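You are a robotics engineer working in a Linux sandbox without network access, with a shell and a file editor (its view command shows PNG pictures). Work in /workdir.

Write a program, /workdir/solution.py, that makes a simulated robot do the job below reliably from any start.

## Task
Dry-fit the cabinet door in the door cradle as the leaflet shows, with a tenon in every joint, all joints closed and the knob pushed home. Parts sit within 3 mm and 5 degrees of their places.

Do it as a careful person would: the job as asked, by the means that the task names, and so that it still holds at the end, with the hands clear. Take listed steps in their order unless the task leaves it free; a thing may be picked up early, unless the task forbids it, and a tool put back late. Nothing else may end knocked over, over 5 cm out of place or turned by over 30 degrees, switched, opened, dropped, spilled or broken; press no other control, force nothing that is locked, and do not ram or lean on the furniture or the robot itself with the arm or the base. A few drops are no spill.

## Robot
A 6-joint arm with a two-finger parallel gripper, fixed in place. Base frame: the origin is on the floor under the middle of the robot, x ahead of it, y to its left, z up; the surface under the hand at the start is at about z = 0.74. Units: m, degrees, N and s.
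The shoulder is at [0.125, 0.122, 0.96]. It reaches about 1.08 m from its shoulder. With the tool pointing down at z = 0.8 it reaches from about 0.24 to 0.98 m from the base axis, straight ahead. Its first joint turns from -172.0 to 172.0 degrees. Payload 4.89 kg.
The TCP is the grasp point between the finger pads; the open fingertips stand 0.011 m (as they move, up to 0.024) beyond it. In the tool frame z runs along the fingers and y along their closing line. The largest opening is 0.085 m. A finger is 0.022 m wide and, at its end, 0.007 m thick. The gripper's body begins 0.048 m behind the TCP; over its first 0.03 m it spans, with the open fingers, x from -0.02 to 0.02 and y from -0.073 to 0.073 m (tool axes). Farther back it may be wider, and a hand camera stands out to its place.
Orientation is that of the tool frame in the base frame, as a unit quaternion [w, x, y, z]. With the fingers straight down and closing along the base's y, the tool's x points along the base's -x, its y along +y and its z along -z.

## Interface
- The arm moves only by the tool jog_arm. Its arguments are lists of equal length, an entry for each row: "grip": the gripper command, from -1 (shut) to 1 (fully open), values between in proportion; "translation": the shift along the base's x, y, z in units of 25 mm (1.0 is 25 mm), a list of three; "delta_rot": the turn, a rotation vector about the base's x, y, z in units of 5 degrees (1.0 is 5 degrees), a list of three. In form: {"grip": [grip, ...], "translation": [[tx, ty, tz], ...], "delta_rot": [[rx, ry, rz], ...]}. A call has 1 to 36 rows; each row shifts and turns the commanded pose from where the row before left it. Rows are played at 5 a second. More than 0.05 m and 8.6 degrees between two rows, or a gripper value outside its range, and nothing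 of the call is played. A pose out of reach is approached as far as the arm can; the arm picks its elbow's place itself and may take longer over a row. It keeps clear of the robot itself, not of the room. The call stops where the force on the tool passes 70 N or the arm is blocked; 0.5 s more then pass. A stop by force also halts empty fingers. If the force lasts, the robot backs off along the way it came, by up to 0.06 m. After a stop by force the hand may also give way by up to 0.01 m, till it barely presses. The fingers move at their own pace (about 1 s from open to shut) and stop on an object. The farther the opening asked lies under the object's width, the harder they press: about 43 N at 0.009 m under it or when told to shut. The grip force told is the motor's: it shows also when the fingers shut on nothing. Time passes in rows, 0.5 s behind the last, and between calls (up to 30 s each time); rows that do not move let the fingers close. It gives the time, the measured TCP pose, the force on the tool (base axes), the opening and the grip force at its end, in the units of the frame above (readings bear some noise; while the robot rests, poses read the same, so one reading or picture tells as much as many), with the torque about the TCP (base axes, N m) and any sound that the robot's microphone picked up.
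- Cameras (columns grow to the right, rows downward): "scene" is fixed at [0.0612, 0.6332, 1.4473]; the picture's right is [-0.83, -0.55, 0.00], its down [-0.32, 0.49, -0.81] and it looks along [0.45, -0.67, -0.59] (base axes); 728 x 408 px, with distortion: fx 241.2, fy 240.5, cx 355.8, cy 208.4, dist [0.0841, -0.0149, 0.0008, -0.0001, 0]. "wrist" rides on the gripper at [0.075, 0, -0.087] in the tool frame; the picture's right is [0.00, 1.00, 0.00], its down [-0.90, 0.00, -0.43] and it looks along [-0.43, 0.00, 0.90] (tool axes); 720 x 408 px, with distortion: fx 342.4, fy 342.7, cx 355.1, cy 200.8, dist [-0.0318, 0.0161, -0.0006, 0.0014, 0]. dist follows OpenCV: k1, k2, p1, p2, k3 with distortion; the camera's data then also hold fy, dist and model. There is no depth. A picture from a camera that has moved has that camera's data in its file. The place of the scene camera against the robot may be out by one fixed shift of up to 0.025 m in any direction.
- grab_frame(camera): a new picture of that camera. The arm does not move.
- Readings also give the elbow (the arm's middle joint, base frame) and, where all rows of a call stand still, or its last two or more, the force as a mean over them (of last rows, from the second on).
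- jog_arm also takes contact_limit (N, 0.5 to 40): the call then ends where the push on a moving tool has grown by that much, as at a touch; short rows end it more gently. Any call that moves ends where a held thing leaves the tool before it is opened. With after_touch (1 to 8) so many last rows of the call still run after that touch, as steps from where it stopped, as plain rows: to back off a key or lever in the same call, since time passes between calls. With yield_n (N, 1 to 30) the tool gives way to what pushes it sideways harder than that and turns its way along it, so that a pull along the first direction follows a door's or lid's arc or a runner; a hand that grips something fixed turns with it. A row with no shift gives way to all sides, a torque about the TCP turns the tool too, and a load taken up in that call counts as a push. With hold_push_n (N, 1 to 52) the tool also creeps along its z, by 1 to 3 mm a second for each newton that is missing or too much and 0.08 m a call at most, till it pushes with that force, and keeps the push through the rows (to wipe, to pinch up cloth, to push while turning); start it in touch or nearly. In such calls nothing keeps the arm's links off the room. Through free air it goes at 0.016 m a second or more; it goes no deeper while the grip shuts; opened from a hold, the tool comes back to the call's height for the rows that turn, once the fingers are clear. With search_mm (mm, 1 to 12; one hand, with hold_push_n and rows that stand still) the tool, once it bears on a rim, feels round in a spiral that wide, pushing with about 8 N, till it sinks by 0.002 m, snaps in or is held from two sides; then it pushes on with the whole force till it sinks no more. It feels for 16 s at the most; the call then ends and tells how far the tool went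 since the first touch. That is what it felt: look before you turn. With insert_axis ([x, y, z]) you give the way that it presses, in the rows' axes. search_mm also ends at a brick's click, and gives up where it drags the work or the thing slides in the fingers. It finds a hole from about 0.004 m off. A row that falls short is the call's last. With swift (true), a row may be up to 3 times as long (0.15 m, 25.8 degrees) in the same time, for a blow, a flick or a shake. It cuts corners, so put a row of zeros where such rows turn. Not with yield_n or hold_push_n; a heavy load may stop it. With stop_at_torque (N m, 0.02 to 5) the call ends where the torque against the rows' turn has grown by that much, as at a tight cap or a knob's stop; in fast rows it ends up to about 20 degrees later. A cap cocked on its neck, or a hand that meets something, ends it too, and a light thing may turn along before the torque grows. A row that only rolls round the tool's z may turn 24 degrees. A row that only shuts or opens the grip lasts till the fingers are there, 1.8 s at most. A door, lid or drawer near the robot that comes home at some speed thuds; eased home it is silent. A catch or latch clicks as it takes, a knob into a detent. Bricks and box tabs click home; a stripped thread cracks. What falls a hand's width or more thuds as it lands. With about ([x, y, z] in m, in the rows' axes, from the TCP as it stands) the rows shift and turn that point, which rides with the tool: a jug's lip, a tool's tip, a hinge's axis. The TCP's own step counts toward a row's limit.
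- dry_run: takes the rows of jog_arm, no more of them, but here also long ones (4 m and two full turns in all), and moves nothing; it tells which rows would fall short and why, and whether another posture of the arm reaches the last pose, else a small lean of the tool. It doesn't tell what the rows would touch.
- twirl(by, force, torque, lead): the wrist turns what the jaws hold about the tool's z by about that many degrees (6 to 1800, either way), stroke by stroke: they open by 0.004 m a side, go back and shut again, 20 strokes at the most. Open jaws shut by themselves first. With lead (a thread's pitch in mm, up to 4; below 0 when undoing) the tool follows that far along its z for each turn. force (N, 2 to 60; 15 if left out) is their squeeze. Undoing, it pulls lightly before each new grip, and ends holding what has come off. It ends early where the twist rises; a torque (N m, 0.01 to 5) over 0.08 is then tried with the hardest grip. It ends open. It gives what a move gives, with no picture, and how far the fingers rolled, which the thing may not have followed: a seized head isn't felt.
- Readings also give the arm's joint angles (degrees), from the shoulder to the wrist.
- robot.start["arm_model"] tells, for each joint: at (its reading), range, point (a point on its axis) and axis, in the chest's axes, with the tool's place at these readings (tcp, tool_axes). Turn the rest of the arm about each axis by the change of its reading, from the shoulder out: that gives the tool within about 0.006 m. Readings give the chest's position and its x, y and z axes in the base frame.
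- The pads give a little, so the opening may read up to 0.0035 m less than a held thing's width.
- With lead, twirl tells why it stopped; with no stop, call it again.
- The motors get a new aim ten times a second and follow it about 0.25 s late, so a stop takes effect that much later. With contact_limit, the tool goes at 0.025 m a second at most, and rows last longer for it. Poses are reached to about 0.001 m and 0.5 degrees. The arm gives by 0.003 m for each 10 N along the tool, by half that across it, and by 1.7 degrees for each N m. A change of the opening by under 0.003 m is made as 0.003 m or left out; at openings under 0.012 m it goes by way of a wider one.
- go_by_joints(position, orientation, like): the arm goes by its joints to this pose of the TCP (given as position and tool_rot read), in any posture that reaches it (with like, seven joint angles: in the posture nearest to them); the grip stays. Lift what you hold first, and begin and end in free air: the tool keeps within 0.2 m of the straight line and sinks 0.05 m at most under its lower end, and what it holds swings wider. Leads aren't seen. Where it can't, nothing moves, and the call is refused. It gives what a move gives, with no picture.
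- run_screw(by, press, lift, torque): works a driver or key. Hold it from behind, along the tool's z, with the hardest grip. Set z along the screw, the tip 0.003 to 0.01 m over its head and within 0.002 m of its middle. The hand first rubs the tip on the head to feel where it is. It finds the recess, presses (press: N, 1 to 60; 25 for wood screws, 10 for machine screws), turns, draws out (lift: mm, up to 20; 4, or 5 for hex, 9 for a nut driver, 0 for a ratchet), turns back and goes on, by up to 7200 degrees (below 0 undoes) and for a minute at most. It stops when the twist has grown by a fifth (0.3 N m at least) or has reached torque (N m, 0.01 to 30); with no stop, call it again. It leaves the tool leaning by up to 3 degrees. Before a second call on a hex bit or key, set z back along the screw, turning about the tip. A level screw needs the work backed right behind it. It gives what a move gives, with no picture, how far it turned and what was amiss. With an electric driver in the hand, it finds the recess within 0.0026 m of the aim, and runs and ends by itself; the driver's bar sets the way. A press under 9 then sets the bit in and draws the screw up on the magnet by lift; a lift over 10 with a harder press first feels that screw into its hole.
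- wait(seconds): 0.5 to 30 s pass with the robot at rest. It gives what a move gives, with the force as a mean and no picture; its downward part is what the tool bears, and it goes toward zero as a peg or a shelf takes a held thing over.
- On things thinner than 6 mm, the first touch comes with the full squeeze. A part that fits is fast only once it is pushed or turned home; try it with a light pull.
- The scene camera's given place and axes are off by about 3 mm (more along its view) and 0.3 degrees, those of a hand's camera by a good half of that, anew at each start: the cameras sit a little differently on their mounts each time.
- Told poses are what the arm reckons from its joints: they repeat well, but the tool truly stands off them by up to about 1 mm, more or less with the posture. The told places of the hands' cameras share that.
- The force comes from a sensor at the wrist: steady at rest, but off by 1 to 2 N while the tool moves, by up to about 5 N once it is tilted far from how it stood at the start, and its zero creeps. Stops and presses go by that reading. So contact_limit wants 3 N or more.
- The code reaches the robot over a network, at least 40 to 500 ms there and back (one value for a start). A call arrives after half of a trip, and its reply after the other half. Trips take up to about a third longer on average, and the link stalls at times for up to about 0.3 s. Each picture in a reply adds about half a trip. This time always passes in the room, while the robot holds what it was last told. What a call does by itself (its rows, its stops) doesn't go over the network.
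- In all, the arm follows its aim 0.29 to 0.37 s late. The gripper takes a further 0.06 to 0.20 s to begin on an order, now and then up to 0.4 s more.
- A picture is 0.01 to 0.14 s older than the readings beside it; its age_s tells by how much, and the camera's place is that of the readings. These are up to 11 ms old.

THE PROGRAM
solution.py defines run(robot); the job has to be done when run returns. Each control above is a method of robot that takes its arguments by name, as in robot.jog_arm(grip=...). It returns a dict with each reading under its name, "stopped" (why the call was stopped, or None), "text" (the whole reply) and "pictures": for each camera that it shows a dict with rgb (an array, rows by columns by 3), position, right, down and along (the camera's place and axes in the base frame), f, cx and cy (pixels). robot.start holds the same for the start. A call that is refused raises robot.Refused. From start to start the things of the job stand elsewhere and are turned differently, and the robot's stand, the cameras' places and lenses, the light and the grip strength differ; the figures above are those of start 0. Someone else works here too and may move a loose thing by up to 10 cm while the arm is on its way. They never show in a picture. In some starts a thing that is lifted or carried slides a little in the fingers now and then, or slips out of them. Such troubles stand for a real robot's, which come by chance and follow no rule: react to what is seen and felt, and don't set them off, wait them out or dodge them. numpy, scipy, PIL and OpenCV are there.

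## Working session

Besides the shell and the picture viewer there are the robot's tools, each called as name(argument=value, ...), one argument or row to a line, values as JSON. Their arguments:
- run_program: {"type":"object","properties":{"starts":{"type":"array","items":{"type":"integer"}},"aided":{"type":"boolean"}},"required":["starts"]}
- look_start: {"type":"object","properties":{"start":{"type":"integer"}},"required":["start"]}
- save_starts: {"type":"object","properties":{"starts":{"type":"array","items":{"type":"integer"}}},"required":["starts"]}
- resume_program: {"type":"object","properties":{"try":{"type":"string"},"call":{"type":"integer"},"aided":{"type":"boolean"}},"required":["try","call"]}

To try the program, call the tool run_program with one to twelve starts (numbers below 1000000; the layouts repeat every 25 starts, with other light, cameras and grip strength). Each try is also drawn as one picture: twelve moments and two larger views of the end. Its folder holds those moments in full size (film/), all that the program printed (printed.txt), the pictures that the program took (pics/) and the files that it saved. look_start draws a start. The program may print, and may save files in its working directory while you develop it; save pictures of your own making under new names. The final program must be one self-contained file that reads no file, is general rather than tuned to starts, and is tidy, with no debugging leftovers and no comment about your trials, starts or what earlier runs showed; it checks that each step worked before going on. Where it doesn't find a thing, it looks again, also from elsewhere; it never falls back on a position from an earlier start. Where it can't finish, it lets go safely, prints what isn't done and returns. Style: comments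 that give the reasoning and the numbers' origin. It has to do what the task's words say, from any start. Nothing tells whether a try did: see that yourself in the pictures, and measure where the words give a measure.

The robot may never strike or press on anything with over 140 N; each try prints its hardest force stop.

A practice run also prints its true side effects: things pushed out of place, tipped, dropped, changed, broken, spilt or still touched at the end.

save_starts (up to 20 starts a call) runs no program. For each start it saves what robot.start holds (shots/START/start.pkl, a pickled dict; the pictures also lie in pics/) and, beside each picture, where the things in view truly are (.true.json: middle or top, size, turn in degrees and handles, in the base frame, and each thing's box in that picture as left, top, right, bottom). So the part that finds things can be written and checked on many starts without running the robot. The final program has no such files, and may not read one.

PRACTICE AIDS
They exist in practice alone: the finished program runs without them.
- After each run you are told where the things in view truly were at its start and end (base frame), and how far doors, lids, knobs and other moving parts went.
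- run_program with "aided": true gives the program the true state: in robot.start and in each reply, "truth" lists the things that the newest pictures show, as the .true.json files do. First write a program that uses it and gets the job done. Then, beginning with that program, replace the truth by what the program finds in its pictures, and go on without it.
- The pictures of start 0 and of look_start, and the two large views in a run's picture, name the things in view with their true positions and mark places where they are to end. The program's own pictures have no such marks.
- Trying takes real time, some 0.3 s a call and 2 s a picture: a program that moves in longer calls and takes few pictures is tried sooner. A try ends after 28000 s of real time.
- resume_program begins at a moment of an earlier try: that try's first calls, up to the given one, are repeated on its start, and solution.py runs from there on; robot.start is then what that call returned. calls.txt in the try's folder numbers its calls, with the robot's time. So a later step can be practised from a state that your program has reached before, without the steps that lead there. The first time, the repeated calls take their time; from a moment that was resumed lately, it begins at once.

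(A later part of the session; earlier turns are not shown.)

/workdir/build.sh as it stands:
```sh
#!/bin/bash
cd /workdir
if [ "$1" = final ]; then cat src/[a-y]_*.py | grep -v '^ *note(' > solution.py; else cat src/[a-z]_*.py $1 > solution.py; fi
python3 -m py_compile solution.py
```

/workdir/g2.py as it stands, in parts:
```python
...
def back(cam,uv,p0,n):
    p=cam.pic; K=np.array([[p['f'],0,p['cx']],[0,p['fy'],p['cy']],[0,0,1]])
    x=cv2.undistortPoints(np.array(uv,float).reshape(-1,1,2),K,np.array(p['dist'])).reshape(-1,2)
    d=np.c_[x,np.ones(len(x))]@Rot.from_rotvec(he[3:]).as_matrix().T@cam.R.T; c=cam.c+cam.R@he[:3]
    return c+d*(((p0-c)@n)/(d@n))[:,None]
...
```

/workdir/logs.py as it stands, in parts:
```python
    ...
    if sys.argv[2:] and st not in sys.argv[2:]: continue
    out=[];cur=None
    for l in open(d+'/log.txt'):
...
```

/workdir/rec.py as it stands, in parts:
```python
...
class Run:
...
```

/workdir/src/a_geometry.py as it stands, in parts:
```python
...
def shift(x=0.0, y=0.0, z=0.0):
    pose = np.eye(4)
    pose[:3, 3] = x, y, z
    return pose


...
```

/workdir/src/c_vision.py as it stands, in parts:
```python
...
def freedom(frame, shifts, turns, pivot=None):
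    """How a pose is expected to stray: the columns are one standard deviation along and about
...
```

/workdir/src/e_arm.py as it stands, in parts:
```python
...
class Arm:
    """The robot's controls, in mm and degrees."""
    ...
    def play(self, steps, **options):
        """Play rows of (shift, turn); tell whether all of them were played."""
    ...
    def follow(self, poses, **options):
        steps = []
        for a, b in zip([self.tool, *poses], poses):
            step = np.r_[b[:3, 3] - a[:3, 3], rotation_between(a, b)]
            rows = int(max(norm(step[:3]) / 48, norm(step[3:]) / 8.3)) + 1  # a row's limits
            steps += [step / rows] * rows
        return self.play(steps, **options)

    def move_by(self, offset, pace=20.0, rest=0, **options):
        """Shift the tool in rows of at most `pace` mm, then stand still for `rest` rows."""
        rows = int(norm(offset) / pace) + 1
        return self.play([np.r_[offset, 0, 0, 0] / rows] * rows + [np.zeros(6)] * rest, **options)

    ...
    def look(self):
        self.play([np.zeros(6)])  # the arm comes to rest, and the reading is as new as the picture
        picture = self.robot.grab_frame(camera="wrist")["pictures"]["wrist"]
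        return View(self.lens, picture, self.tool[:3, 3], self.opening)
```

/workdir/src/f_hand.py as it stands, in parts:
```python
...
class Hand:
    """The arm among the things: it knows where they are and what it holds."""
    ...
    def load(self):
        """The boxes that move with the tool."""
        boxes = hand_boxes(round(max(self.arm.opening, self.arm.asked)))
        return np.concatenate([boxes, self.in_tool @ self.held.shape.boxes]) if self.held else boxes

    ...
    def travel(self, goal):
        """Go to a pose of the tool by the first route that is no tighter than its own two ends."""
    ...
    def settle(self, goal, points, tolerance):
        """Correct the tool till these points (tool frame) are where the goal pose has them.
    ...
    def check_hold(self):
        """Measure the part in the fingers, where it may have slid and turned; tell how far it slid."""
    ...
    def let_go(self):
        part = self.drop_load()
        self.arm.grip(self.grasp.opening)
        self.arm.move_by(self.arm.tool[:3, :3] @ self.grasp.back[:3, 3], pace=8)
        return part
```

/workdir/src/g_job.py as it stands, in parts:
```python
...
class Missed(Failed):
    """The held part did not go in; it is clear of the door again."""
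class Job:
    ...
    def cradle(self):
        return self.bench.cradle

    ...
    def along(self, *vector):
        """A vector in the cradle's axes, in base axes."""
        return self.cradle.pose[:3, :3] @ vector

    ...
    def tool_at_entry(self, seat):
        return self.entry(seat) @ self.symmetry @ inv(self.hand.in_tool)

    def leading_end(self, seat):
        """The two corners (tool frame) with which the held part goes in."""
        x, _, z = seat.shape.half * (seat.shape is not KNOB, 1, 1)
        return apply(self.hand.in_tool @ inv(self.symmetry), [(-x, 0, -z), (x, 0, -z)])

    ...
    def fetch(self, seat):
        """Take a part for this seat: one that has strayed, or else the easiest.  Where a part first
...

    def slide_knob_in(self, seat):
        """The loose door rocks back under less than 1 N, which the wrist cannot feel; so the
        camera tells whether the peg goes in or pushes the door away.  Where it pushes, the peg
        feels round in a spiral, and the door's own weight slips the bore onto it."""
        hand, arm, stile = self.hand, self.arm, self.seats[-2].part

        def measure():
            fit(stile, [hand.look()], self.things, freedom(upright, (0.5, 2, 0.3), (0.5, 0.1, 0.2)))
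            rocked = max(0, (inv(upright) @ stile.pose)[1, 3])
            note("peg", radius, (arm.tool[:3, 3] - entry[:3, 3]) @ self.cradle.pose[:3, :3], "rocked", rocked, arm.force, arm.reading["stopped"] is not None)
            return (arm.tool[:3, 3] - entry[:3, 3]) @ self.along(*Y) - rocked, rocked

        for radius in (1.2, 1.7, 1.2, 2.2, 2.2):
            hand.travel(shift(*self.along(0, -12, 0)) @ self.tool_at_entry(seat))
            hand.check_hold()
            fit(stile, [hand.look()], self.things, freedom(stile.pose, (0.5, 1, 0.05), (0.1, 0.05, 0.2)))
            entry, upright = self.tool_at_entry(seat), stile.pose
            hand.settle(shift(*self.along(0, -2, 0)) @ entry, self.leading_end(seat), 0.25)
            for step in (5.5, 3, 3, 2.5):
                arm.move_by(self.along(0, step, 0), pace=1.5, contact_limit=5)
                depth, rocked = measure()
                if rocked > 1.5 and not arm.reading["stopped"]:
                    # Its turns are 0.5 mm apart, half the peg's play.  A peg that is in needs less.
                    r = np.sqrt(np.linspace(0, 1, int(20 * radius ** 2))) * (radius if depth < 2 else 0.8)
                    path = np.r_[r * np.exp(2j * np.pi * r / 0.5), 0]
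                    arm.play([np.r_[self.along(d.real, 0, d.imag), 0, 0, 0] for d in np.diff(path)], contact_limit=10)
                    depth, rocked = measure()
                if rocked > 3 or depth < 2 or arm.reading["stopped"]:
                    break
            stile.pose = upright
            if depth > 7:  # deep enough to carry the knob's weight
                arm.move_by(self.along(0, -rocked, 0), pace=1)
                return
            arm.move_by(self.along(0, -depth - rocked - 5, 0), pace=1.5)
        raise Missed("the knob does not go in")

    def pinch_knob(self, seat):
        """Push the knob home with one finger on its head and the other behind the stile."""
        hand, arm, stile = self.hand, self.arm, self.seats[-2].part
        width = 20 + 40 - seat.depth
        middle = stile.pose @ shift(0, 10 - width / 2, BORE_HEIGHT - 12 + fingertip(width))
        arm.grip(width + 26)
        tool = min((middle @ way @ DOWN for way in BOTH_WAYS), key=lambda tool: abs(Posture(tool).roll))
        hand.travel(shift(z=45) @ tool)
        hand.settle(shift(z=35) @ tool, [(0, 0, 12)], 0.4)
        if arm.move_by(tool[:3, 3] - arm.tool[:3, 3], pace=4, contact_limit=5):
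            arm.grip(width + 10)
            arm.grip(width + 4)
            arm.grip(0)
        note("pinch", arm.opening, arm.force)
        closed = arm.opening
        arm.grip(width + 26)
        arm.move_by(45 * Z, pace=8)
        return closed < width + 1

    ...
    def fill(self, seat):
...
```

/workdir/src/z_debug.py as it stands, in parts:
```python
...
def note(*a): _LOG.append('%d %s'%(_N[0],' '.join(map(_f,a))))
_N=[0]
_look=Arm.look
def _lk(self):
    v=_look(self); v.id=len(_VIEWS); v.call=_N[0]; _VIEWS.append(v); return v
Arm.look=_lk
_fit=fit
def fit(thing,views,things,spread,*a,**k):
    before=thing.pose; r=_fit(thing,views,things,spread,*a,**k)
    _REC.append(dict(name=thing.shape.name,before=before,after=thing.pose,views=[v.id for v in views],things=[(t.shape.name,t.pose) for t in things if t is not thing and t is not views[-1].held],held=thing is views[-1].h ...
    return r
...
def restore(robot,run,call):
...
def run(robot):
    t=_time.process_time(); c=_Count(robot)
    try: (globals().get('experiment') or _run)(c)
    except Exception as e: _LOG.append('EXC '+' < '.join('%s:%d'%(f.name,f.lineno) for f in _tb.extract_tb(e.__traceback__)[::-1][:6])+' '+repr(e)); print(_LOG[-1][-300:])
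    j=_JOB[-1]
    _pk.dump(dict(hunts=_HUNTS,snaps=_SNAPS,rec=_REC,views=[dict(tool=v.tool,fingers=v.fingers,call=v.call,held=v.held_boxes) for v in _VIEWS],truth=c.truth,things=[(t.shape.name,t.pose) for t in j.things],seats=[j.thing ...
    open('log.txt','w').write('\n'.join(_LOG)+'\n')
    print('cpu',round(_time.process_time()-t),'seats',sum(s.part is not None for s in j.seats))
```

run_program(
  starts=[35],
  aided=true,
)

```text
start 35: the program ran to its end; ended at 1386 s after 992 calls; force stops 0; side effects: none; picture: runs/030_start35/film.png
truly, at the start (base frame, m): plain door stile middle [0.627, -0.124, 0.762], turned -92.0 degrees; bored door stile middle [0.519, -0.108, 0.762], turned 91.0 degrees; door end rail middle [0.573, -0.062, 0.795], turned -73.0 degrees; beech tenon middle [0.662, -0.387, 0.772], turned -88.0 degrees; beech tenon middle [0.72, -0.448, 0.772], turned -88.0 degrees; twin-grooved rail middle [0.978, 0.089, 0.795], turned 22.0 degrees; beech tenon middle [0.665, -0.45, 0.772], turned -88.0 degrees; beech tenon middle [0.772, -0.382, 0.772], turned -88.0 degrees; door end rail middle [0.875, 0.001, 0.795], turned 27.0 degrees; beech tenon middle [0.717, -0.384, 0.772], turned -88.0 degrees; beech tenon middle [0.774, -0.446, 0.772], turned -88.0 degrees; walnut door panel middle [0.768, 0.177, 0.81], turned -94.0 degrees; walnut door panel middle [0.828, 0.173, 0.81], turned -94.0 degrees; walnut door knob middle [0.688, -0.191, 0.76], turned -64.0 degrees; rail stand middle [0.708, 0.181, 0.752], turned -94.0 degrees
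truly, at the end (base frame, m): plain door stile middle [0.76, -0.099, 0.774], turned -90.0 degrees; bored door stile middle [0.76, -0.1, 0.93], turned -90.0 degrees; door end rail middle [0.76, 0.027, 0.852], turned -89.0 degrees; twin-grooved rail middle [0.76, -0.099, 0.852], turned 90.0 degrees; door end rail middle [0.76, -0.227, 0.852], turned 90.0 degrees; walnut door panel middle [0.76, -0.036, 0.851], turned -90.0 degrees; walnut door panel middle [0.76, -0.164, 0.851], turned -90.0 degrees; walnut door knob middle [0.743, -0.1, 0.937], turned 88.0 degrees
The door is fitted together and the knob is home.
cpu 35 seats 14
```

run_program(
  starts=[50,52,54,56,59,61,53,58],
  aided=true,
)

```text
start 50: the program ran to its end; ended at 1757 s after 977 calls; force stops 0; side effects: none; picture: runs/031_start50/film.png
truly, at the start (base frame, m): plain door stile middle [0.817, -0.089, 0.762], turned 100.0 degrees; bored door stile middle [0.524, -0.125, 0.762], turned 96.0 degrees; door end rail middle [0.55, 0.08, 0.795], turned 67.0 degrees; beech tenon middle [0.706, -0.358, 0.772], turned -71.0 degrees; beech tenon middle [0.779, -0.401, 0.772], turned -71.0 degrees; twin-grooved rail middle [0.551, 0.352, 0.795], turned -156.0 degrees; beech tenon middle [0.727, -0.419, 0.772], turned -71.0 degrees; beech tenon middle [0.811, -0.323, 0.772], turned -71.0 degrees; door end rail middle [0.893, 0.206, 0.795], turned -136.0 degrees; beech tenon middle [0.758, -0.34, 0.772], turned -71.0 degrees; beech tenon middle [0.831, -0.383, 0.772], turned -71.0 degrees; walnut door panel middle [0.71, 0.2, 0.81], turned -90.0 degrees; walnut door panel middle [0.77, 0.2, 0.81], turned -90.0 degrees; walnut door knob middle [0.607, -0.161, 0.76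], turned 156.0 degrees; rail stand middle [0.65, 0.2, 0.752], turned -90.0 degrees
truly, at the end (base frame, m): plain door stile middle [0.71, -0.1, 0.774], turned 90.0 degrees; bored door stile middle [0.711, -0.1, 0.93], turned -90.0 degrees; door end rail middle [0.71, 0.027, 0.852], turned -89.0 degrees; twin-grooved rail middle [0.711, -0.1, 0.852], turned 90.0 degrees; door end rail middle [0.711, -0.227, 0.852], turned 89.0 degrees; walnut door panel middle [0.711, -0.037, 0.851], turned -90.0 degrees; walnut door panel middle [0.711, -0.164, 0.851], turned -90.0 degrees; walnut door knob middle [0.695, -0.1, 0.937], turned 93.0 degrees
The door is fitted together and the knob is home.
cpu 270 seats 14

start 52: the program ran to its end; ended at 1808 s after 1049 calls; force stops 0; side effects: none; picture: runs/031_start52/film.png
truly, at the start (base frame, m): plain door stile middle [0.749, -0.058, 0.762], turned -90.0 degrees; bored door stile middle [0.651, 0.016, 0.762], turned 83.0 degrees; door end rail middle [0.74, 0.379, 0.795], turned 167.0 degrees; beech tenon middle [0.817, -0.295, 0.772], turned -112.0 degrees; beech tenon middle [0.845, -0.375, 0.772], turned -112.0 degrees; twin-grooved rail middle [0.754, 0.152, 0.795], turned 167.0 degrees; beech tenon middle [0.794, -0.355, 0.772], turned -112.0 degrees; beech tenon middle [0.92, -0.336, 0.772], turned -112.0 degrees; door end rail middle [0.617, 0.214, 0.795], turned -20.0 degrees; beech tenon middle [0.868, -0.315, 0.772], turned -112.0 degrees; beech tenon middle [0.896, -0.395, 0.772], turned -112.0 degrees; walnut door panel middle [0.86, 0.25, 0.81], turned -90.0 degrees; walnut door panel middle [0.92, 0.25, 0.81], turned -90.0 degrees; walnut door knob middle [0.652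, -0.285, 0.76], turned 52.0 degrees
truly, at the end (base frame, m): plain door stile middle [0.86, -0.05, 0.774], turned -90.0 degrees; bored door stile middle [0.861, -0.051, 0.93], turned -90.0 degrees; door end rail middle [0.861, -0.178, 0.852], turned 90.0 degrees; twin-grooved rail middle [0.861, -0.051, 0.852], turned 90.0 degrees; door end rail middle [0.86, 0.076, 0.852], turned -90.0 degrees; walnut door panel middle [0.86, 0.012, 0.851], turned -90.0 degrees; walnut door panel middle [0.861, -0.115, 0.851], turned -90.0 degrees; walnut door knob middle [0.844, -0.051, 0.937], turned 90.0 degrees
The door is fitted together and the knob is home.
cpu 295 seats 14

start 54: the simulator could not run this start; take another

start 56: the simulator could not run this start; take another

start 59: the program ran to its end; ended at 1697 s after 1042 calls; force stops 0; side effects: none; picture: runs/031_start59/film.png
truly, at the start (base frame, m): plain door stile middle [0.559, -0.025, 0.762], turned 76.0 degrees; bored door stile middle [0.469, 0.053, 0.762], turned -88.0 degrees; door end rail middle [0.604, 0.178, 0.795], turned 135.0 degrees; beech tenon middle [0.711, -0.325, 0.772], turned -75.0 degrees; beech tenon middle [0.781, -0.373, 0.772], turned -75.0 degrees; twin-grooved rail middle [0.849, 0.241, 0.795], turned 13.0 degrees; beech tenon middle [0.728, -0.387, 0.772], turned -75.0 degrees; beech tenon middle [0.817, -0.297, 0.772], turned -75.0 degrees; door end rail middle [0.559, 0.399, 0.795], turned 108.0 degrees; beech tenon middle [0.764, -0.311, 0.772], turned -75.0 degrees; beech tenon middle [0.834, -0.359, 0.772], turned -75.0 degrees; walnut door panel middle [0.71, 0.3, 0.81], turned -90.0 degrees; walnut door panel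 middle [0.77, 0.3, 0.81], turned -90.0 degrees; walnut door knob middle [0.821, -0.086, 0.76], turned -123.0 degrees; tenon block middle [0.743, -0.35, 0.752], turned -75.0 degrees
truly, at the end (base frame, m): plain door stile middle [0.711, 0.0, 0.774], turned 90.0 degrees; bored door stile middle [0.711, -0.001, 0.93], turned -90.0 degrees; door end rail middle [0.711, 0.126, 0.852], turned -90.0 degrees; twin-grooved rail middle [0.711, 0.0, 0.852], turned -90.0 degrees; door end rail middle [0.711, -0.127, 0.852], turned 90.0 degrees; walnut door panel middle [0.711, 0.063, 0.851], turned -90.0 degrees; walnut door panel middle [0.711, -0.063, 0.851], turned -90.0 degrees; walnut door knob middle [0.695, -0.001, 0.937], turned 110.0 degrees
The door is fitted together and the knob is home.
cpu 314 seats 14

start 61: the simulator could not run this start; take another

start 53: the program ran to its end; ended at 1667 s after 990 calls; force stops 0; side effects: none; picture: runs/031_start53/film.png
truly, at the start (base frame, m): plain door stile middle [0.785, -0.103, 0.762], turned -86.0 degrees; bored door stile middle [0.642, -0.149, 0.762], turned -91.0 degrees; door end rail middle [0.765, 0.369, 0.795], turned -97.0 degrees; beech tenon middle [0.767, -0.369, 0.772], turned -75.0 degrees; beech tenon middle [0.837, -0.417, 0.772], turned -75.0 degrees; twin-grooved rail middle [0.971, 0.379, 0.795], turned -109.0 degrees; beech tenon middle [0.783, -0.431, 0.772], turned -75.0 degrees; beech tenon middle [0.873, -0.341, 0.772], turned -75.0 degrees; door end rail middle [0.679, 0.068, 0.795], turned -9.0 degrees; beech tenon middle [0.82, -0.355, 0.772], turned -75.0 degrees; beech tenon middle [0.89, -0.403, 0.772], turned -75.0 degrees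; walnut door panel middle [0.869, 0.293, 0.81], turned -83.0 degrees; walnut door panel middle [0.929, 0.301, 0.81], turned -83.0 degrees; walnut door knob middle [0.723, -0.231, 0.76], turned 120.0 degrees
truly, at the end (base frame, m): plain door stile middle [0.86, -0.05, 0.774], turned -90.0 degrees; bored door stile middle [0.86, -0.05, 0.929], turned -90.0 degrees; door end rail middle [0.859, -0.178, 0.852], turned 90.0 degrees; twin-grooved rail middle [0.859, -0.051, 0.852], turned -90.0 degrees; door end rail middle [0.859, 0.077, 0.852], turned -90.0 degrees; walnut door panel middle [0.859, 0.013, 0.851], turned -90.0 degrees; walnut door panel middle [0.859, -0.114, 0.851], turned -90.0 degrees; walnut door knob middle [0.843, -0.051, 0.938], turned 91.0 degrees
The door is fitted together and the knob is home.
cpu 300 seats 14

start 58: the program ran to its end; ended at 1890 s after 1145 calls; force stops 0; side effects: none; picture: runs/031_start58/film.png
truly, at the start (base frame, m): plain door stile middle [0.698, -0.006, 0.762], turned 101.0 degrees; bored door stile middle [0.605, -0.127, 0.762], turned -85.0 degrees; door end rail middle [0.641, 0.172, 0.795], turned -174.0 degrees; beech tenon middle [0.79, -0.305, 0.772], turned -104.0 degrees; beech tenon middle [0.829, -0.38, 0.772], turned -104.0 degrees; twin-grooved rail middle [0.602, 0.114, 0.795], turned -59.0 degrees; beech tenon middle [0.775, -0.367, 0.772], turned -104.0 degrees; beech tenon middle [0.897, -0.331, 0.772], turned -104.0 degrees; door end rail middle [0.937, 0.105, 0.795], turned 49.0 degrees; beech tenon middle [0.844, -0.318, 0.772], turned -104.0 degrees; beech tenon middle [0.882, -0.393, 0.772], turned -104.0 degrees; walnut door panel middle [0.848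, 0.3, 0.81], turned -90.0 degrees; walnut door panel middle [0.908, 0.3, 0.81], turned -90.0 degrees; walnut door knob middle [0.788, -0.513, 0.76], turned -23.0 degrees
truly, at the end (base frame, m): plain door stile middle [0.811, -0.05, 0.774], turned 90.0 degrees; bored door stile middle [0.811, -0.05, 0.93], turned -90.0 degrees; door end rail middle [0.811, 0.076, 0.852], turned -90.0 degrees; twin-grooved rail middle [0.811, -0.051, 0.852], turned -90.0 degrees; door end rail middle [0.811, -0.178, 0.852], turned 90.0 degrees; walnut door panel middle [0.811, 0.013, 0.851], turned -90.0 degrees; walnut door panel middle [0.811, -0.114, 0.851], turned -90.0 degrees; walnut door knob middle [0.795, -0.05, 0.938], turned -90.0 degrees
The door is fitted together and the knob is home.
cpu 310 seats 14
```

```bash
cd /workdir; python3 logs.py 030; python3 logs.py 031
```

```text
35 |ps H(1,4,-0) d1|flt hd0|mlt H(-0,4,1) d-1|llt hd-1|fr H(0,2,-0) d-0|mr hd-1|lr hd0|fp hd-0|lp H(-1,6,-0) d0|fut hd-0|mut hd-0|lut hd-0|bs hd-0|k h ppppppinch45.1
50 |ps hd1|flt hd0|mlt hd-0|llt hd-1|fr hd-0|mr hd-0|lr hd-0|fp hd-0|lp H(-0,7,0) d-0|fut hd-0|mut hd-0|lut hd-0|bs H(-1,7,-4) d-1|k h pp h pppppppinch45.6
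52 |ps hd1|flt hd-0|mlt hd0|llt hd-0|fr hd-1|mr hd-0|lr hd-1|fp hd0|lp hd1|fut hd0|mut! <park c5 up 0 0 1> h|mut hd0|lut! <park c5 up 0 0 1> h|lut hd0|bs hd-0|k h pppppp h pppppppinch45.2
53 |ps hd1|flt hd-0|mlt hd-1|llt hd1|fr hd-0|mr hd-1|lr hd-0|fp hd0|lp hd0|fut hd0|mut hd0|lut hd0|bs hd-1|k h pppppppppinch45.6Traceback (most recent call last):
  File "/workdir/logs.py", line 8, in <module>
    for l in open(d+'/log.txt'):
             ~~~~^^^^^^^^^^^^^^
FileNotFoundError: [Errno 2] No such file or directory: '/workdir/runs/031_start54/log.txt'
```

```bash
cd /workdir; sed -i "s|    out=\[\];cur=None|    out=[];cur=None\n    if not glob.glob(d+'/log.txt'): print(st,'no log'); continue|" logs.py; python3 logs.py 031 58 59; ls -la runs/031_start54 runs/031_start56 runs/031_start61 | head -40; ls runs/031_start54/pics | wc -l;  ls -la --time-style=full-iso runs/031_start*/log.txt runs/030*/log.txt; free -g; df -h /workdir /tmp; uptime; ps aux --sort=-%cpu | head -5; du -sh runs
```

```text
58 |ps hd1|flt hd1|mlt hd-0|llt hd-0|fr hd-0|mr hd-0|lr hd0|fp hd1|lp hd1|fut hd0|mut hd1|lut hd1|bs hd-1|k h pp h pp h pppppp h ppppp H(-1,3,5) ppppp <failed the knob does not go in@1026> H(1,-2,-2)|k h pppppppppinch46.0
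59 |ps hd1|flt hd-0|mlt hd-0|llt hd0|fr hd-1|mr hd-0|lr hd-0|fp hd0|lp hd-1|fut hd0|mut hd-0|lut hd1|bs hd-0|k h pp h pp h pp h ppppppppinch45.6
runs/031_start54:
total 168
drwxr-xr-x  4 agent agent   4096 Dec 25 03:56 .
drwxr-xr-x 74 agent agent   4096 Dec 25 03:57 ..
drwxr-xr-x  2 agent agent  36864 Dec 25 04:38 .link
drwxr-xr-x  2 agent agent  12288 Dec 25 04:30 pics
-rw-r--r--  1 agent agent      0 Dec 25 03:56 printed.txt
-rw-r--r--  1 agent agent 108869 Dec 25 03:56 solution.py

runs/031_start56:
total 200
drwxr-xr-x  4 agent agent   4096 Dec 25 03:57 .
drwxr-xr-x 74 agent agent   4096 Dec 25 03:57 ..
drwxr-xr-x  2 agent agent  61440 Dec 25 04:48 .link
drwxr-xr-x  2 agent agent  20480 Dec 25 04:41 pics
-rw-r--r--  1 agent agent      0 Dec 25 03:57 printed.txt
-rw-r--r--  1 agent agent 108869 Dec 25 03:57 solution.py

runs/031_start61:
total 168
drwxr-xr-x  4 agent agent   4096 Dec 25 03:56 .
drwxr-xr-x 74 agent agent   4096 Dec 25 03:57 ..
drwxr-xr-x  2 agent agent  36864 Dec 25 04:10 .link
drwxr-xr-x  2 agent agent  12288 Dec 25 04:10 pics
-rw-r--r--  1 agent agent      0 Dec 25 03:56 printed.txt
-rw-r--r--  1 agent agent 108869 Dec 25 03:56 solution.py
254
-rw-r--r-- 1 agent agent 7059 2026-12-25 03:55:31.265659030 +0000 runs/030_start35/log.txt
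-rw-r--r-- 1 agent agent 7287 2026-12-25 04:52:47.720204159 +0000 runs/031_start50/log.txt
-rw-r--r-- 1 agent agent 8356 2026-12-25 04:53:18.558735422 +0000 runs/031_start52/log.txt
-rw-r--r-- 1 agent agent 7223 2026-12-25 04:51:13.127249875 +0000 runs/031_start53/log.txt
-rw-r--r-- 1 agent agent 9234 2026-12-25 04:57:21.042229710 +0000 runs/031_start58/log.txt
-rw-r--r-- 1 agent agent 7704 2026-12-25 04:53:33.705386172 +0000 runs/031_start59/log.txt
               total        used        free      shared  buff/cache   available
Mem:               3           0           3           0           0           3
Swap:              0           0           0
Filesystem      Size  Used Avail Use% Mounted on
/dev/vda        252G  3.7G   78G   5% /
/dev/vda        252G  3.7G   78G   5% /
 04:59:19 up  5:35,  0 users,  load average: 0.01, 1.46, 5.72
USER       PID %CPU %MEM    VSZ   RSS TTY      STAT START   TIME COMMAND
root        51  3.6  0.0      0     0 ?        S    Dec24  12:21 [kswapd0]
root         1  0.4  0.3  65736 13484 ?        S<Ll Dec24   1:29 /process_api --firecracker-init --addr 0.0.0.0:2024 --max-ws-buffer-size 32768 --block-local-connections --log-vsock-port 5002 --control-vsock-port 5001 --listen-vsock-port 2024 --tcp-readiness-only --auth-required
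root     10131  0.2  0.0      0     0 ?        I    04:48   0:01 [kdamond.0]
2.3G	runs
```

```bash
cd /workdir; for s in 58 59; do echo == $s; sed -n '/plan knob/,$p' runs/031_start$s/log.txt | cut -c1-150; done
```

```text
== 58
868 plan knob 10.47 [-30.00 -23.00 27.60 4.62]
900 grip 27.60 27.60 [0.05 -0.12 0.01]
907 hold 0.77 0.79 [-0.36 0.45 -0.93] [-0.14 -0.07 0.08]
914 peg 1.20 [0.46 3.35 0.20] rocked 3.87 [-0.57 0.05 0.63] False
917 peg 1.20 [0.86 3.45 0.70] rocked 3.61 [-0.44 1.26 1.99] False
921 hold 0.73 0.74 [0.31 0.00 -0.55] [-0.06 -0.03 0.03]
927 peg 1.70 [-0.54 3.56 -0.02] rocked 4.35 [-0.55 0.21 0.73] False
931 peg 1.70 [-0.14 3.36 0.08] rocked 1.61 [-0.20 0.65 0.49] False
935 hold 0.60 0.68 [-0.03 -0.37 -0.16] [0.07 0.29 -0.04]
946 peg 1.20 [0.05 3.49 0.12] rocked 2.96 [-0.43 0.04 0.35] False
949 peg 1.20 [-0.45 3.49 -0.18] rocked 1.43 [-0.32 -0.07 0.20] False
952 peg 1.20 [-0.15 6.29 0.12] rocked 2.00 [-0.41 0.61 0.48] False
955 peg 1.20 [-0.15 6.39 0.12] rocked 1.95 [-0.41 0.51 0.37] False
958 peg 1.20 [-0.25 9.49 -0.08] rocked 4.68 [-0.58 0.75 1.19] False
961 peg 1.20 [-0.25 9.49 -0.08] rocked 4.63 [-0.64 0.68 0.93] False
965 hold 0.56 0.59 [0.37 0.16 0.23] [0.08 0.14 -0.04]
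978 peg 2.20 [0.52 3.16 -0.10] rocked 0.21 [-0.61 0.02 2.97] False
981 peg 2.20 [0.32 6.36 0.20] rocked 3.08 [-0.30 0.10 1.38] False
986 peg 2.20 [0.72 6.76 0.20] rocked 2.64 [-0.25 0.67 0.44] False
989 peg 2.20 [1.03 9.96 0.20] rocked 5.69 [-0.30 1.43 0.18] False
994 peg 2.20 [1.33 9.46 1.00] rocked 5.51 [-0.26 1.22 -1.18] False
998 hold 0.52 0.63 [-0.99 -0.07 2.73] [0.08 4.62 -0.06]
1009 peg 2.20 [0.29 3.63 0.53] rocked 0.18 [-0.23 0.32 -1.00] False
1012 peg 2.20 [-0.01 7.03 0.23] rocked 2.71 [-0.47 0.61 -0.19] False
1017 peg 2.20 [-0.01 7.13 0.83] rocked 2.38 [-0.16 0.78 -1.38] False
1020 peg 2.20 [0.49 9.83 0.83] rocked 4.96 [-0.44 0.23 -0.23] False
1025 peg 2.20 [1.19 10.23 1.43] rocked 5.21 [-0.47 1.39 -0.98] False
1026 failed the knob does not go in
1032 hold 0.75 0.86 [0.80 0.26 -2.15] [-0.16 -1.72 0.12]
1035 probe [791.70 -502.50 789.80] [0.00 0.30 -0.15]
1036 probe [791.70 -502.50 788.70] [-0.06 0.00 -0.17]
1037 probe [791.70 -502.50 788.30] [-0.05 -0.04 1.40]
1038 probe [791.70 -502.40 788.30] [-0.04 -0.18 2.53]
1040 plan knob 9.26 [-30.00 -26.00 27.60 3.87]
1073 grip 27.60 27.60 [-0.10 0.75 0.31]
1080 hold 0.75 0.76 [0.22 0.33 -0.38] [-0.01 -0.00 0.00]
1087 peg 1.20 [0.02 3.01 0.20] rocked 3.58 [-0.80 0.28 1.32] False
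1090 peg 1.20 [-0.48 3.51 0.50] rocked 0 [-0.35 0.00 2.36] False
1093 peg 1.20 [0.33 5.81 0.40] rocked 1.85 [-0.94 0.33 1.91] False
1096 peg 1.20 [0.33 6.81 -0.30] rocked 0.03 [-0.28 -0.22 0.50] False
1099 peg 1.20 [0.53 8.91 -0.10] rocked 1.91 [-0.85 -0.40 1.50] False
1102 peg 1.20 [0.23 9.41 -0.10] rocked 2.24 [-0.91 0.27 0.74] False
1105 peg 1.20 [0.43 11.61 0.31] rocked 4.29 [-0.96 0.82 1.05] False
1108 peg 1.20 [0.53 11.61 0.21] rocked 4.16 [-0.93 0.47 0.92] False
1124 pinch 46.00 [0.15 0.62 2.83]
1132 check 0.79 [-0.40 0.03 -0.86] [0.45 0.38 0.06]
1144 check 0.88 [-0.13 1.23 -0.04] [0.11 -0.13 -0.12]
== 59
886 plan knob 11.44 [-30.00 -26.00 27.60 -7.73]
919 grip 27.60 27.60 [-0.15 0.32 0.10]
926 hold 0.73 0.76 [0.40 0.15 -0.59] [0.08 0.03 -0.04]
932 peg 1.20 [0.51 3.42 -0.32] rocked 3.82 [0.00 -2.79 4.98] False
935 peg 1.20 [-0.29 3.62 0.48] rocked 3.89 [-0.60 -2.39 7.76] False
939 hold 0.75 0.76 [0.16 -0.00 -0.25] [0.10 -0.00 -0.06]
950 peg 1.70 [0.30 3.66 -0.39] rocked 4.26 [-0.56 -2.49 5.18] False
954 peg 1.70 [-0.30 3.96 0.31] rocked 4.10 [-1.03 -2.22 8.08] False
958 hold 0.73 0.74 [0.26 -0.02 -0.24] [0.10 0.23 -0.06]
965 peg 1.20 [0.08 4.08 0.62] rocked 4.42 [-0.66 -2.38 5.90] False
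968 peg 1.20 [-0.02 3.38 0.72] rocked 3.01 [-0.87 -2.90 7.48] False
972 hold 0.73 0.75 [0.12 -0.04 -0.08] [0.07 0.18 -0.04]
984 peg 2.20 [-0.69 3.36 0.18] rocked 3.92 [-0.57 -2.68 5.13] False
989 peg 2.20 [-0.79 3.46 1.08] rocked 0 [0.05 -2.74 7.51] False
992 peg 2.20 [-0.79 6.16 1.08] rocked 1.88 [-0.93 -2.26 8.17] False
997 peg 2.20 [0.01 6.76 0.88] rocked 0.10 [-0.67 -1.61 5.84] False
1000 peg 2.20 [0.01 9.06 1.28] rocked 1.98 [-0.73 -1.97 5.64] False
1005 peg 2.20 [0.11 9.16 1.18] rocked 0 [-0.52 -2.48 5.11] False
1008 peg 2.20 [0.51 11.36 1.09] rocked 1.47 [-0.45 -1.95 5.21] False
1021 pinch 45.60 [0.85 -0.45 2.64]
1029 check 0.74 [0.29 0.29 0.14] [0.51 0.29 0.12]
1041 check 0.85 [0.27 0.53 0.05] [0.13 0.00 0.10]
```

```bash
cd /workdir; cat cmp.py rec.py off.py; cat knob.py | head -40
```

```text
from rec import *
import sys
NM={'tenon':'beech tenon','end rail':'door end rail','plain stile':'plain door stile','bored stile':'bored door stile','panel':'walnut door panel','knob':'walnut door knob','twin-grooved rail':'twin-grooved rail'}
def true_of(r,k):
    e=r.rec[k]; ts=[t for t in (r.R['truth'][e['views'][-1]] or []) if t['name']==NM.get(e['name'])]
    if not ts: return None
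    c=np.array([t['centre'] for t in ts])*1000
    return c[norm(c-e['after'][:3,3],axis=1).argmin()]
if __name__=='__main__':
  for d in sorted(glob.glob(f'runs/{sys.argv[1]}_start*')):
    r=Run(os.path.basename(d))
    ks=[k for k,e in enumerate(r.rec) if e['by']=='check_hold']
    for k in ks[::2]:
        t=true_of(r,k)
        if t is None: continue
        e,f=r.rec[k],r.rec[k+1]
        print(d[-2:],k,e['name'][:7],'prior',e['before'][:3,3]-t,'tight %.2f'%e['score'],e['after'][:3,3]-t,'loose %.2f'%f['score'],f['after'][:3,3]-t)
from dev import *
import json,os
SH={s.name:s for s in (PLAIN_STILE,BORED_STILE,END_RAIL,TWIN_RAIL,TENON,PANEL,KNOB,CRADLE,BLOCK,STAND,LEAFLET)}
class Run:
    def __init__(s,name):
        s.d=sorted(glob.glob(f'/workdir/runs/*{name}*'))[-1]; s.R=pickle.load(open(s.d+'/rec.pkl','rb')); s.rec=s.R['rec']
        s.files=sorted(glob.glob(s.d+'/pics/*_wrist.png'),key=lambda f:int(os.path.basename(f).split('_')[0]))[-len(s.R['views']):]; s.cache={}; s.lens=None
    def view(s,i):
        if i not in s.cache:
            f=s.files[i]; pic=json.load(open(f[:-3]+'json')); pic['rgb']=cv2.imread(f)[...,::-1].copy()
            if s.lens is None: s.lens=Lens(pic); s.lens.mount=s.R['mount']
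            v=View(s.lens,pic,s.R['views'][i]['tool'][:3,3],85); v.fingers=s.R['views'][i]['fingers']; v.held_boxes=s.R['views'][i].get('held',v.held_boxes); v.rgb=pic['rgb']; v.id=i; s.cache[i]=v
        return s.cache[i]
    def scene(s,k):
        r=s.rec[k]; t=Thing(SH[r['name']],r['after']); V=[s.view(i) for i in r['views']]
        for v in V: v.held=t if r.get('held') else None
        return t,V,[Thing(SH[n],p) for n,p in r['things']]
    def list(s,by=None,a=0,b=None):
        for k,r in list(enumerate(s.rec))[a:b]:
            if by and r['by'] not in by: continue
            d=inv(r['before'])@r['after']
            print(k,'c%d'%r['call'],r['by'],r['name'],'v%d'%r['views'][-1],'%.2f'%r['score'],np.round(r['after'][:3,3],1),'d',d[:3,3],rotation_between(UPRIGHT,d))
    def show(s,ks,out='pics/m1.png',cols=3,size=(240,170),sc=2,last=2,at=None,**kw):
        ims=[]
        for k in ks:
            t,V,T=s.scene(k)
            for v in V[-last:]:
                tr=Tracks(v,t,T,2); c=at if at is not None else tr.points.mean(0) if tr.count else t.place
                im=draw(v,T,[t],sc=sc,crop=(c,*size),**kw); cv2.putText(im,f'{k} v{v.id}',(4,16),0,0.55,(0,255,255),1); ims.append(im)
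        mont(ims,out,cols,1)
from rec import *
class FakeRobot:
    Refused=Exception
    def __init__(s):
        s.start=pickle.load(open('/workdir/shots/0/start.pkl','rb'))
def job_of(r):
    j=Job(FakeRobot()); j.things+=[Thing(SH[n],p) for n,p in r.R['things']]; j.hand.room=r.R['room']
    j.bench.cradle=[t for t in j.things if t.shape is CRADLE][0]
    j.hand.room=room_round(j.cradle)
    for s,i in zip(j.seats,r.R['seats']): s.part=None if i is None else j.things[i]
    for s in j.seats:
        if s.part: s.part.fixed=True
    return j
def set_tool(j,p,opening=85):
    q=Rotation.from_matrix(p[:3,:3]).as_quat(); j.arm.reading=dict(j.arm.reading,position=p[:3,3]/1000,tool_rot=[q[3],*q[:3]],grip_width=opening/1000)
def knob(a):
    a.go([0.6,-0.13,1.03],T(0),0.045); R=T(90,10)
    head=np.array([0.6067,-0.161,0.7725]); a.go([0.6,-0.16,0.95],R); aim(a,head+[0,0,0.03],R,np.array([0,0,0.012]),n=3); a.shot(tag='pre'); a.go(a.cp-[0,0,0.03],step=0.01,hold=2)
    off=a.R.T@(np.array([0.6067,-0.161,0.74])-a.p); off[1]=0; print(off)
    a.go(w=0,hold=2); a.go([0.6,-0.16,0.95]); a.shot(tag='held'); a.go(R=T(0))
    R=T(0,-80); a.go([0.6,-0.1,0.96],R); aim(a,np.array([0.69,-0.0999,0.938]),R,off); a.shot(tag='aim'); aim(a,np.array([0.698,-0.0999,0.938]),R,off); a.shot(tag='aim')
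    for k in range(9):
        a.go(a.cp+[0.003,0,0],hold=3); print(np.round((a.p+a.R@off)*1000,1),end=' '); a.pr('push')
        if k in(2,5,8): a.shot(tag='push')
    a.go(a.cp-[0.003*(k+1)-0.016,0,0],step=0.003); a.pr('back'); a.shot(tag='back')
    a.go(w=0.05,hold=2); a.pr('open'); a.go(a.cp-0.05*R[:,2]); a.shot(tag='after')
    a.go([0.6,-0.1,1.0]); a.go([0.67,-0.1,1.0],T(0,20),0.085); a.shot(tag='top')
```

```bash
cd /workdir; cat > k1.py <<'E'
from rec import *
import sys
for name in sys.argv[1:]:
    r=Run(name); print('==',name)
    for k,e in enumerate(r.rec):
        if e['by'] in('measure','slide_knob_in') or (e['by']=='trial' and e['name']=='knob' and r.rec[k-1]['by']!='trial'):
            T=r.R['truth'][e['views'][-1]] or []
            kn=[t for t in T if 'knob' in t['name']]; st=[t for t in T if 'bored' in t['name']]
            if not kn or not st: print(k,e['by'],'no truth'); continue
            kc,sc=np.array(kn[0]['centre'])*1000,np.array(st[0]['centre'])*1000
            est=e['after'][:3,3]
            print(k,'c%d'%e['call'],e['by'][:7],e['name'][:5],'knob-stile',kc-sc-(0,0,8.5),'stile',sc,'est err',est-(kc if e['name']=='knob' else sc), {a:b for a,b in kn[0].items() if 'turn' in a or 'tilt' in a})
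E
python3 k1.py 031_start59 | cut -c1-200; python3 - <<'E'
import pickle
R=pickle.load(open('/workdir/runs/031_start59/rec.pkl','rb'))
print([t for t in R['truth'][-12] if 'knob' in t['name'] or 'bored' in t['name']])
E
```

```text
== 031_start59
306 c926 trial knob knob-stile [-42.    0.   -0.5] stile [711.   0. 930.] est err [-1.   0.4  0.5] {'tilt': 90}
316 c928 slide_k bored knob-stile [-42.    0.   -0.5] stile [711.   0. 930.] est err [-0.15 -0.25 -1.33] {'tilt': 90}
317 c932 measure bored knob-stile [-29.   -1.   -1.5] stile [715.   0. 930.] est err [-0.33 -0.1  -1.02] {'tilt': 90}
318 c935 measure bored knob-stile [-29.   -1.   -1.5] stile [715.   0. 930.] est err [-0.26 -0.19 -0.83] {'tilt': 90}
319 c939 trial knob knob-stile [-41.   -1.   -1.5] stile [711.   0. 930.] est err [-1.17  1.12  0.92] {'tilt': 90}
329 c941 slide_k bored knob-stile [-41.   -1.   -1.5] stile [711.   0. 930.] est err [-0.13 -0.07 -1.31] {'tilt': 90}
330 c950 measure bored knob-stile [-30.   -1.   -2.5] stile [716.   0. 930.] est err [-0.88  0.   -0.85] {'tilt': 90}
331 c954 measure bored knob-stile [-30.   -1.   -1.5] stile [716.   0. 930.] est err [-1.04  0.01 -0.9 ] {'tilt': 91}
332 c958 trial knob knob-stile [-41.   -1.   -1.5] stile [711.   0. 929.] est err [-1.14  1.09  1.27] {'tilt': 91}
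342 c960 slide_k bored knob-stile [-41.   -1.   -1.5] stile [711.   0. 929.] est err [-0.17 -0.01 -0.29] {'tilt': 91}
343 c965 measure bored knob-stile [-30.   -1.   -1.5] stile [716.   0. 930.] est err [-0.75  0.02 -0.98] {'tilt': 91}
344 c968 measure bored knob-stile [-29.   -1.   -0.5] stile [715.   0. 930.] est err [-1.16 -0.   -1.05] {'tilt': 91}
345 c972 trial knob knob-stile [-41.   -1.   -0.5] stile [711.   0. 929.] est err [-1.21  1.41  0.3 ] {'tilt': 91}
355 c974 slide_k bored knob-stile [-41.   -1.   -0.5] stile [711.   0. 929.] est err [-0.07  0.16 -0.29] {'tilt': 91}
356 c984 measure bored knob-stile [-30.    0.   -1.5] stile [715.   0. 930.] est err [-0.15  0.07 -0.9 ] {'tilt': 90}
357 c989 measure bored knob-stile [-25.    0.   -0.5] stile [711.   0. 930.] est err [-0.62  0.22 -1.06] {'tilt': 91}
358 c992 measure bored knob-stile [-26.    0.   -0.5] stile [714.   0. 930.] est err [-1.2   0.35 -1.02] {'tilt': 91}
359 c997 measure bored knob-stile [-23.   -1.   -0.5] stile [712.   0. 930.] est err [-0.97  0.32 -1.04] {'tilt': 91}
360 c1000 measure bored knob-stile [-23.   -1.   -0.5] stile [714.   0. 930.] est err [-1.09  0.25 -0.83] {'tilt': 91}
361 c1005 measure bored knob-stile [-19.   -1.    0.5] stile [711.   0. 929.] est err [-0.46  0.18  0.07] {'tilt': 92}
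362 c1008 measure bored knob-stile [-19.   -1.   -0.5] stile [713.   0. 930.] est err [-0.6   0.15 -0.96] {'tilt': 92}
[{'name': 'bored door stile', 'centre': [0.711, 0.0, 0.93], 'size': [0.3, 0.02, 0.045], 'yaw': -90.0, 'tilt': 0, 'foot_top_z': [0.907, 0.952]}, {'name': 'walnut door knob', 'centre': [0.686, 0.0, 0.938], 'size': [0.028, 0.028, 0.04], 'yaw': 102.0, 'tilt': 91, 'foot_top_z': [0.922, 0.953]}]
```

```bash
cd /workdir; for d in 030_start35 031_start50 031_start52 031_start53; do echo == $d; grep " peg " runs/$d/log.txt | python3 -c "
import sys,re
o=[]
for l in sys.stdin:
    v=[float(x) for x in re.findall(r'-?\d+\.?\d*',l)]
    o.append('(%.1f,%.1f d%.1f r%.1f)'%(v[2],v[4],v[3]-v[5],v[5]))
print(' '.join(o))"; done; grep -n "plan knob" runs/03*/log.txt; python3 - <<'E'
import pickle,glob
for d in sorted(glob.glob('/workdir/runs/03[01]*/rec.pkl')):
    R=pickle.load(open(d,'rb')); print(d,[(s['call'],sum(i is not None for i in s['seats'])) for s in R['snaps']][-4:],len(R['views']))
E
```

```text
== 030_start35
(-0.1,0.9 d0.9 r1.8) (-0.5,0.6 d3.3 r0.0) (0.2,0.5 d6.2 r0.1) (0.3,0.5 d9.6 r0.3) (-0.1,0.6 d11.8 r0.3)
== 031_start50
(0.1,-0.6 d-0.3 r4.0) (0.2,-0.4 d-0.3 r4.8) (-0.2,0.4 d-0.1 r2.8) (0.0,-0.2 d3.1 r0.0) (0.5,0.1 d4.7 r1.4) (0.1,-0.2 d9.7 r0.1) (0.1,0.3 d10.0 r1.9) (-0.2,-0.2 d10.5 r0.3)
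== 031_start52
(0.1,0.4 d-0.1 r3.5) (0.2,0.1 d3.3 r0.0) (0.1,0.2 d3.7 r2.2) (-0.3,0.2 d6.0 r0.5) (0.4,0.6 d6.3 r3.4) (0.4,0.6 d6.5 r3.2) (-0.0,0.3 d3.1 r0.2) (-0.0,0.3 d6.1 r0.3) (-0.0,0.7 d6.5 r2.5) (-0.3,0.3 d7.5 r1.9) (-0.3,0.3 d7.7 r3.6) (-0.6,0.1 d7.9 r3.5)
== 031_start53
(0.1,-1.2 d-0.5 r4.1) (-0.0,0.1 d3.6 r0.0) (0.1,0.1 d3.9 r2.3) (-0.4,-0.0 d6.4 r0.2) (0.3,0.2 d7.4 r2.4) (0.2,-0.1 d9.3 r0.6) (0.2,0.1 d9.5 r2.8) (0.1,0.1 d9.6 r2.8)
runs/030_start35/log.txt:130:900 plan knob 9.92 [-50.00 -26.00 27.60 -5.92]
runs/031_start50/log.txt:130:862 plan knob 8.14 [-50.00 -26.00 27.60 11.85]
runs/031_start52/log.txt:146:924 plan knob 9.43 [-30.00 -23.00 27.60 -0.00]
runs/031_start53/log.txt:130:888 plan knob 10.47 [-30.00 -23.00 27.60 8.00]
runs/031_start58/log.txt:130:868 plan knob 10.47 [-30.00 -23.00 27.60 4.62]
runs/031_start58/log.txt:163:1040 plan knob 9.26 [-30.00 -26.00 27.60 3.87]
runs/031_start59/log.txt:130:886 plan knob 11.44 [-30.00 -26.00 27.60 -7.73]
/workdir/runs/030_start35/rec.pkl [(746, 11), (804, 12), (900, 13), (959, 13)] 176
/workdir/runs/031_start50/rec.pkl [(715, 11), (770, 12), (862, 13), (945, 13)] 181
/workdir/runs/031_start52/rec.pkl [(784, 11), (833, 12), (924, 13), (1012, 13)] 193
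/workdir/runs/031_start53/rec.pkl [(744, 11), (796, 12), (888, 13), (955, 13)] 179
/workdir/runs/031_start58/rec.pkl [(868, 13), (1026, 13), (1040, 13), (1111, 13)] 217
/workdir/runs/031_start59/rec.pkl [(735, 11), (790, 12), (886, 13), (1011, 13)] 190
```

```bash
cd /workdir; python3 - <<'E'
s=open('src/g_job.py').read()
a=s.index('    def slide_knob_in(self, seat):'); b=s.index('    def pinch_knob(self, seat):')
s=s[:a]+'''    def slide_knob_in(self, seat):
        """The loose door rocks back under less than 1 N, which the wrist cannot feel; so the
        camera tells whether the peg goes in or pushes the door away.  Where it pushes, the peg
        feels round in a spiral till the door's own weight slips the bore onto it."""
        hand, arm, stile = self.hand, self.arm, self.seats[-2].part
        # The peg has 0.9 mm of play.  The turns are 0.6 mm apart, with a look after each 1.2 mm of way.
        radii = np.sqrt(np.arange(1, 199) * 0.2 * 0.6 / np.pi)
        angles = 2 * np.pi * radii / 0.6
        arcs = np.c_[radii * np.cos(angles), 0 * radii, radii * np.sin(angles)].reshape(-1, 6, 3)

        def go(*points):
            """Lead the peg's tip through these points, given from the bore's mouth in the cradle's axes."""
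            return arm.follow([shift(*self.along(*point)) @ entry for point in points], contact_limit=6)

        def measure():
            """Where the tip is, and how far the door has rocked back."""
            fit(stile, [hand.look()], self.things, freedom(upright, (0.5, 2, 0.3), (0.5, 0.1, 0.2)))
            return (arm.tool - entry)[:3, 3] @ self.cradle.pose[:3, :3], max(0, (inv(upright) @ stile.pose)[1, 3])

        for _ in range(3):
            hand.travel(shift(*self.along(0, -12, 0)) @ self.tool_at_entry(seat))
            hand.check_hold()
            fit(stile, [hand.look()], self.things, freedom(stile.pose, (0.5, 1, 0.05), (0.1, 0.05, 0.2)))
            entry, upright = self.tool_at_entry(seat), stile.pose
            hand.settle(shift(*self.along(0, -2, 0)) @ entry, self.leading_end(seat), 0.25)
            tip, centre, rocked, depth, turns = -2 * Y, 0 * Y, 0, 0, 0
            # Once it is in, the peg keeps to the first 1.4 mm of the spiral, or it would turn in the fingers.
            while depth < 8 and turns < (len(arcs) if depth < 2.5 else 9):
                if rocked < 2:
                    centre[1] = max(0, tip[1] - rocked) + 3.3
                    free = go(*np.linspace(tip, centre, 5)[1:])
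                else:
                    free = go(*centre + arcs[turns])
                turns += 1
                before, (tip, rocked) = tip, measure()
                note("peg", turns, tip, "rocked", rocked, "depth", tip[1] - rocked, arm.force, free)
                if tip[1] - rocked > depth + 1.2:
                    depth, turns = tip[1] - rocked, 0
                    centre[::2] = (before + tip)[::2] / 2
                if not free:
                    break
            stile.pose = upright
            if tip[1] - rocked > 6.5:  # deep enough to carry the knob's weight
                go(tip - rocked * Y)
                return
            go(*np.linspace(tip, tip - (tip[1] + 5) * Y, 8))
        raise Missed("the knob does not go in")

'''+s[b:]
open('src/g_job.py','w').write(s)

s=open('src/z_debug.py').read()
s=s.replace("v.call=_N[0]; _VIEWS.append(v); return v","v.call=_N[0]; _VIEWS.append(_light(v)); return v")
s=s.replace("_look=Arm.look","""import copy as _copy, resource as _res
def _light(v):
    c=_copy.copy(v); c.image=None; return c
_look=Arm.look""")
s=s.replace("""_lk
_fit=fit""","""_lk
_hl=Hand.look
def _hlk(self):
    v=_hl(self); _VIEWS[-1].held_boxes=v.held_boxes; return v
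Hand.look=_hlk
_fit=fit""")
s=s.replace("'seats',sum(","'MB',_res.getrusage(0).ru_maxrss//1024,'seats',sum(")
open('src/z_debug.py','w').write(s)
E
cat > x.py <<'E'
def experiment(robot):
    import os
    st=os.getcwd()
    key=round(robot.start['time_s'])
    run,call=WHICH
    j=restore(robot,run,call)
    j.fill(j.seats[-1])
WHICH=('031_start58',868)
E
./build.sh x.py; grep -n "views" src/g_job.py | grep "self.views" | cut -c1-140
```

```text
32:        self.views = []
52:        self.views += views
92:        calibrate(targets, self.views, self.things)
101:                self.views += self.hand.look_at([apply(pose, (x, 0, 20))], attitude, 280, asides=(0,))
103:            fit(cradle, self.views, self.things, on_level(2, 0.5))
104:            calibrate([cradle], self.views, self.things)
105:            note("cradle", cradle.place, weakest_agreement(cradle, self.views, self.things))
106:            if weakest_agreement(cradle, self.views, self.things) > SEEN:
119:            for view in self.views:
151:            if fit(part, self.views, self.things, on_level(0.7, 0.7)) < SEEN - 0.1:
155:        self.views = self.survey(offset)
156:        survey = Survey(list(self.views))
161:        survey = Survey(list(self.views))
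```

```bash
cd /workdir; cat > x.py <<'E'
def experiment(robot):
    import os
    run,call={58:('031_start58',868),59:('031_start59',886),50:('031_start50',862)}[int(os.getcwd().split('start')[-1])]
    j=restore(robot,run,call); seat=j.seats[-1]
    while not j.fetch(seat): pass
    base=j.tool_at_entry; rng=np.random.default_rng(1)
    for k in range(8):
        e=rng.normal(size=2)*0.8*(k>0); note('TRY',e)
        j.tool_at_entry=lambda s: shift(*j.along(e[0],0,e[1]))@base(s)
        try: j.slide_knob_in(seat); note('IN')
        except Missed: note('MISSED')
        if k<7: j.arm.move_by(j.along(0,-16,0),pace=1.5)
    j.tool_at_entry=base; j.hand.let_go(); j.fill(seat)
E
./build.sh x.py; cat > pg.py <<'E'
import sys,re,glob
for d in sorted(glob.glob(f'/workdir/runs/{sys.argv[1]}*')):
    o=[d.split('/')[-1]]
    for l in open(d+'/log.txt'):
        w=l.split(); v=[float(x) for x in re.findall(r'-?\d+\.?\d*',l)]
        if len(w)<2: continue
        if w[1]=='peg': o.append('%.0f'%v[6]+('' if w[-1]=='True' else '!')+('(%.1f,%.1f)'%(v[2],v[4]) if len(sys.argv)>2 else ''))
        elif w[1]=='hold': o.append('|h(%.1f %.1f %.1f %.0f)'%(*v[3:6],v[7]))
        elif w[1] in('TRY',): o.append('\n'+' '.join(w[1:]))
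        elif w[1] in('IN','MISSED','pinch','failed') or w[0]=='EXC': o.append(' '.join(w[1:3]))
    print(' '.join(o))
E
```

```text
(no output)
```

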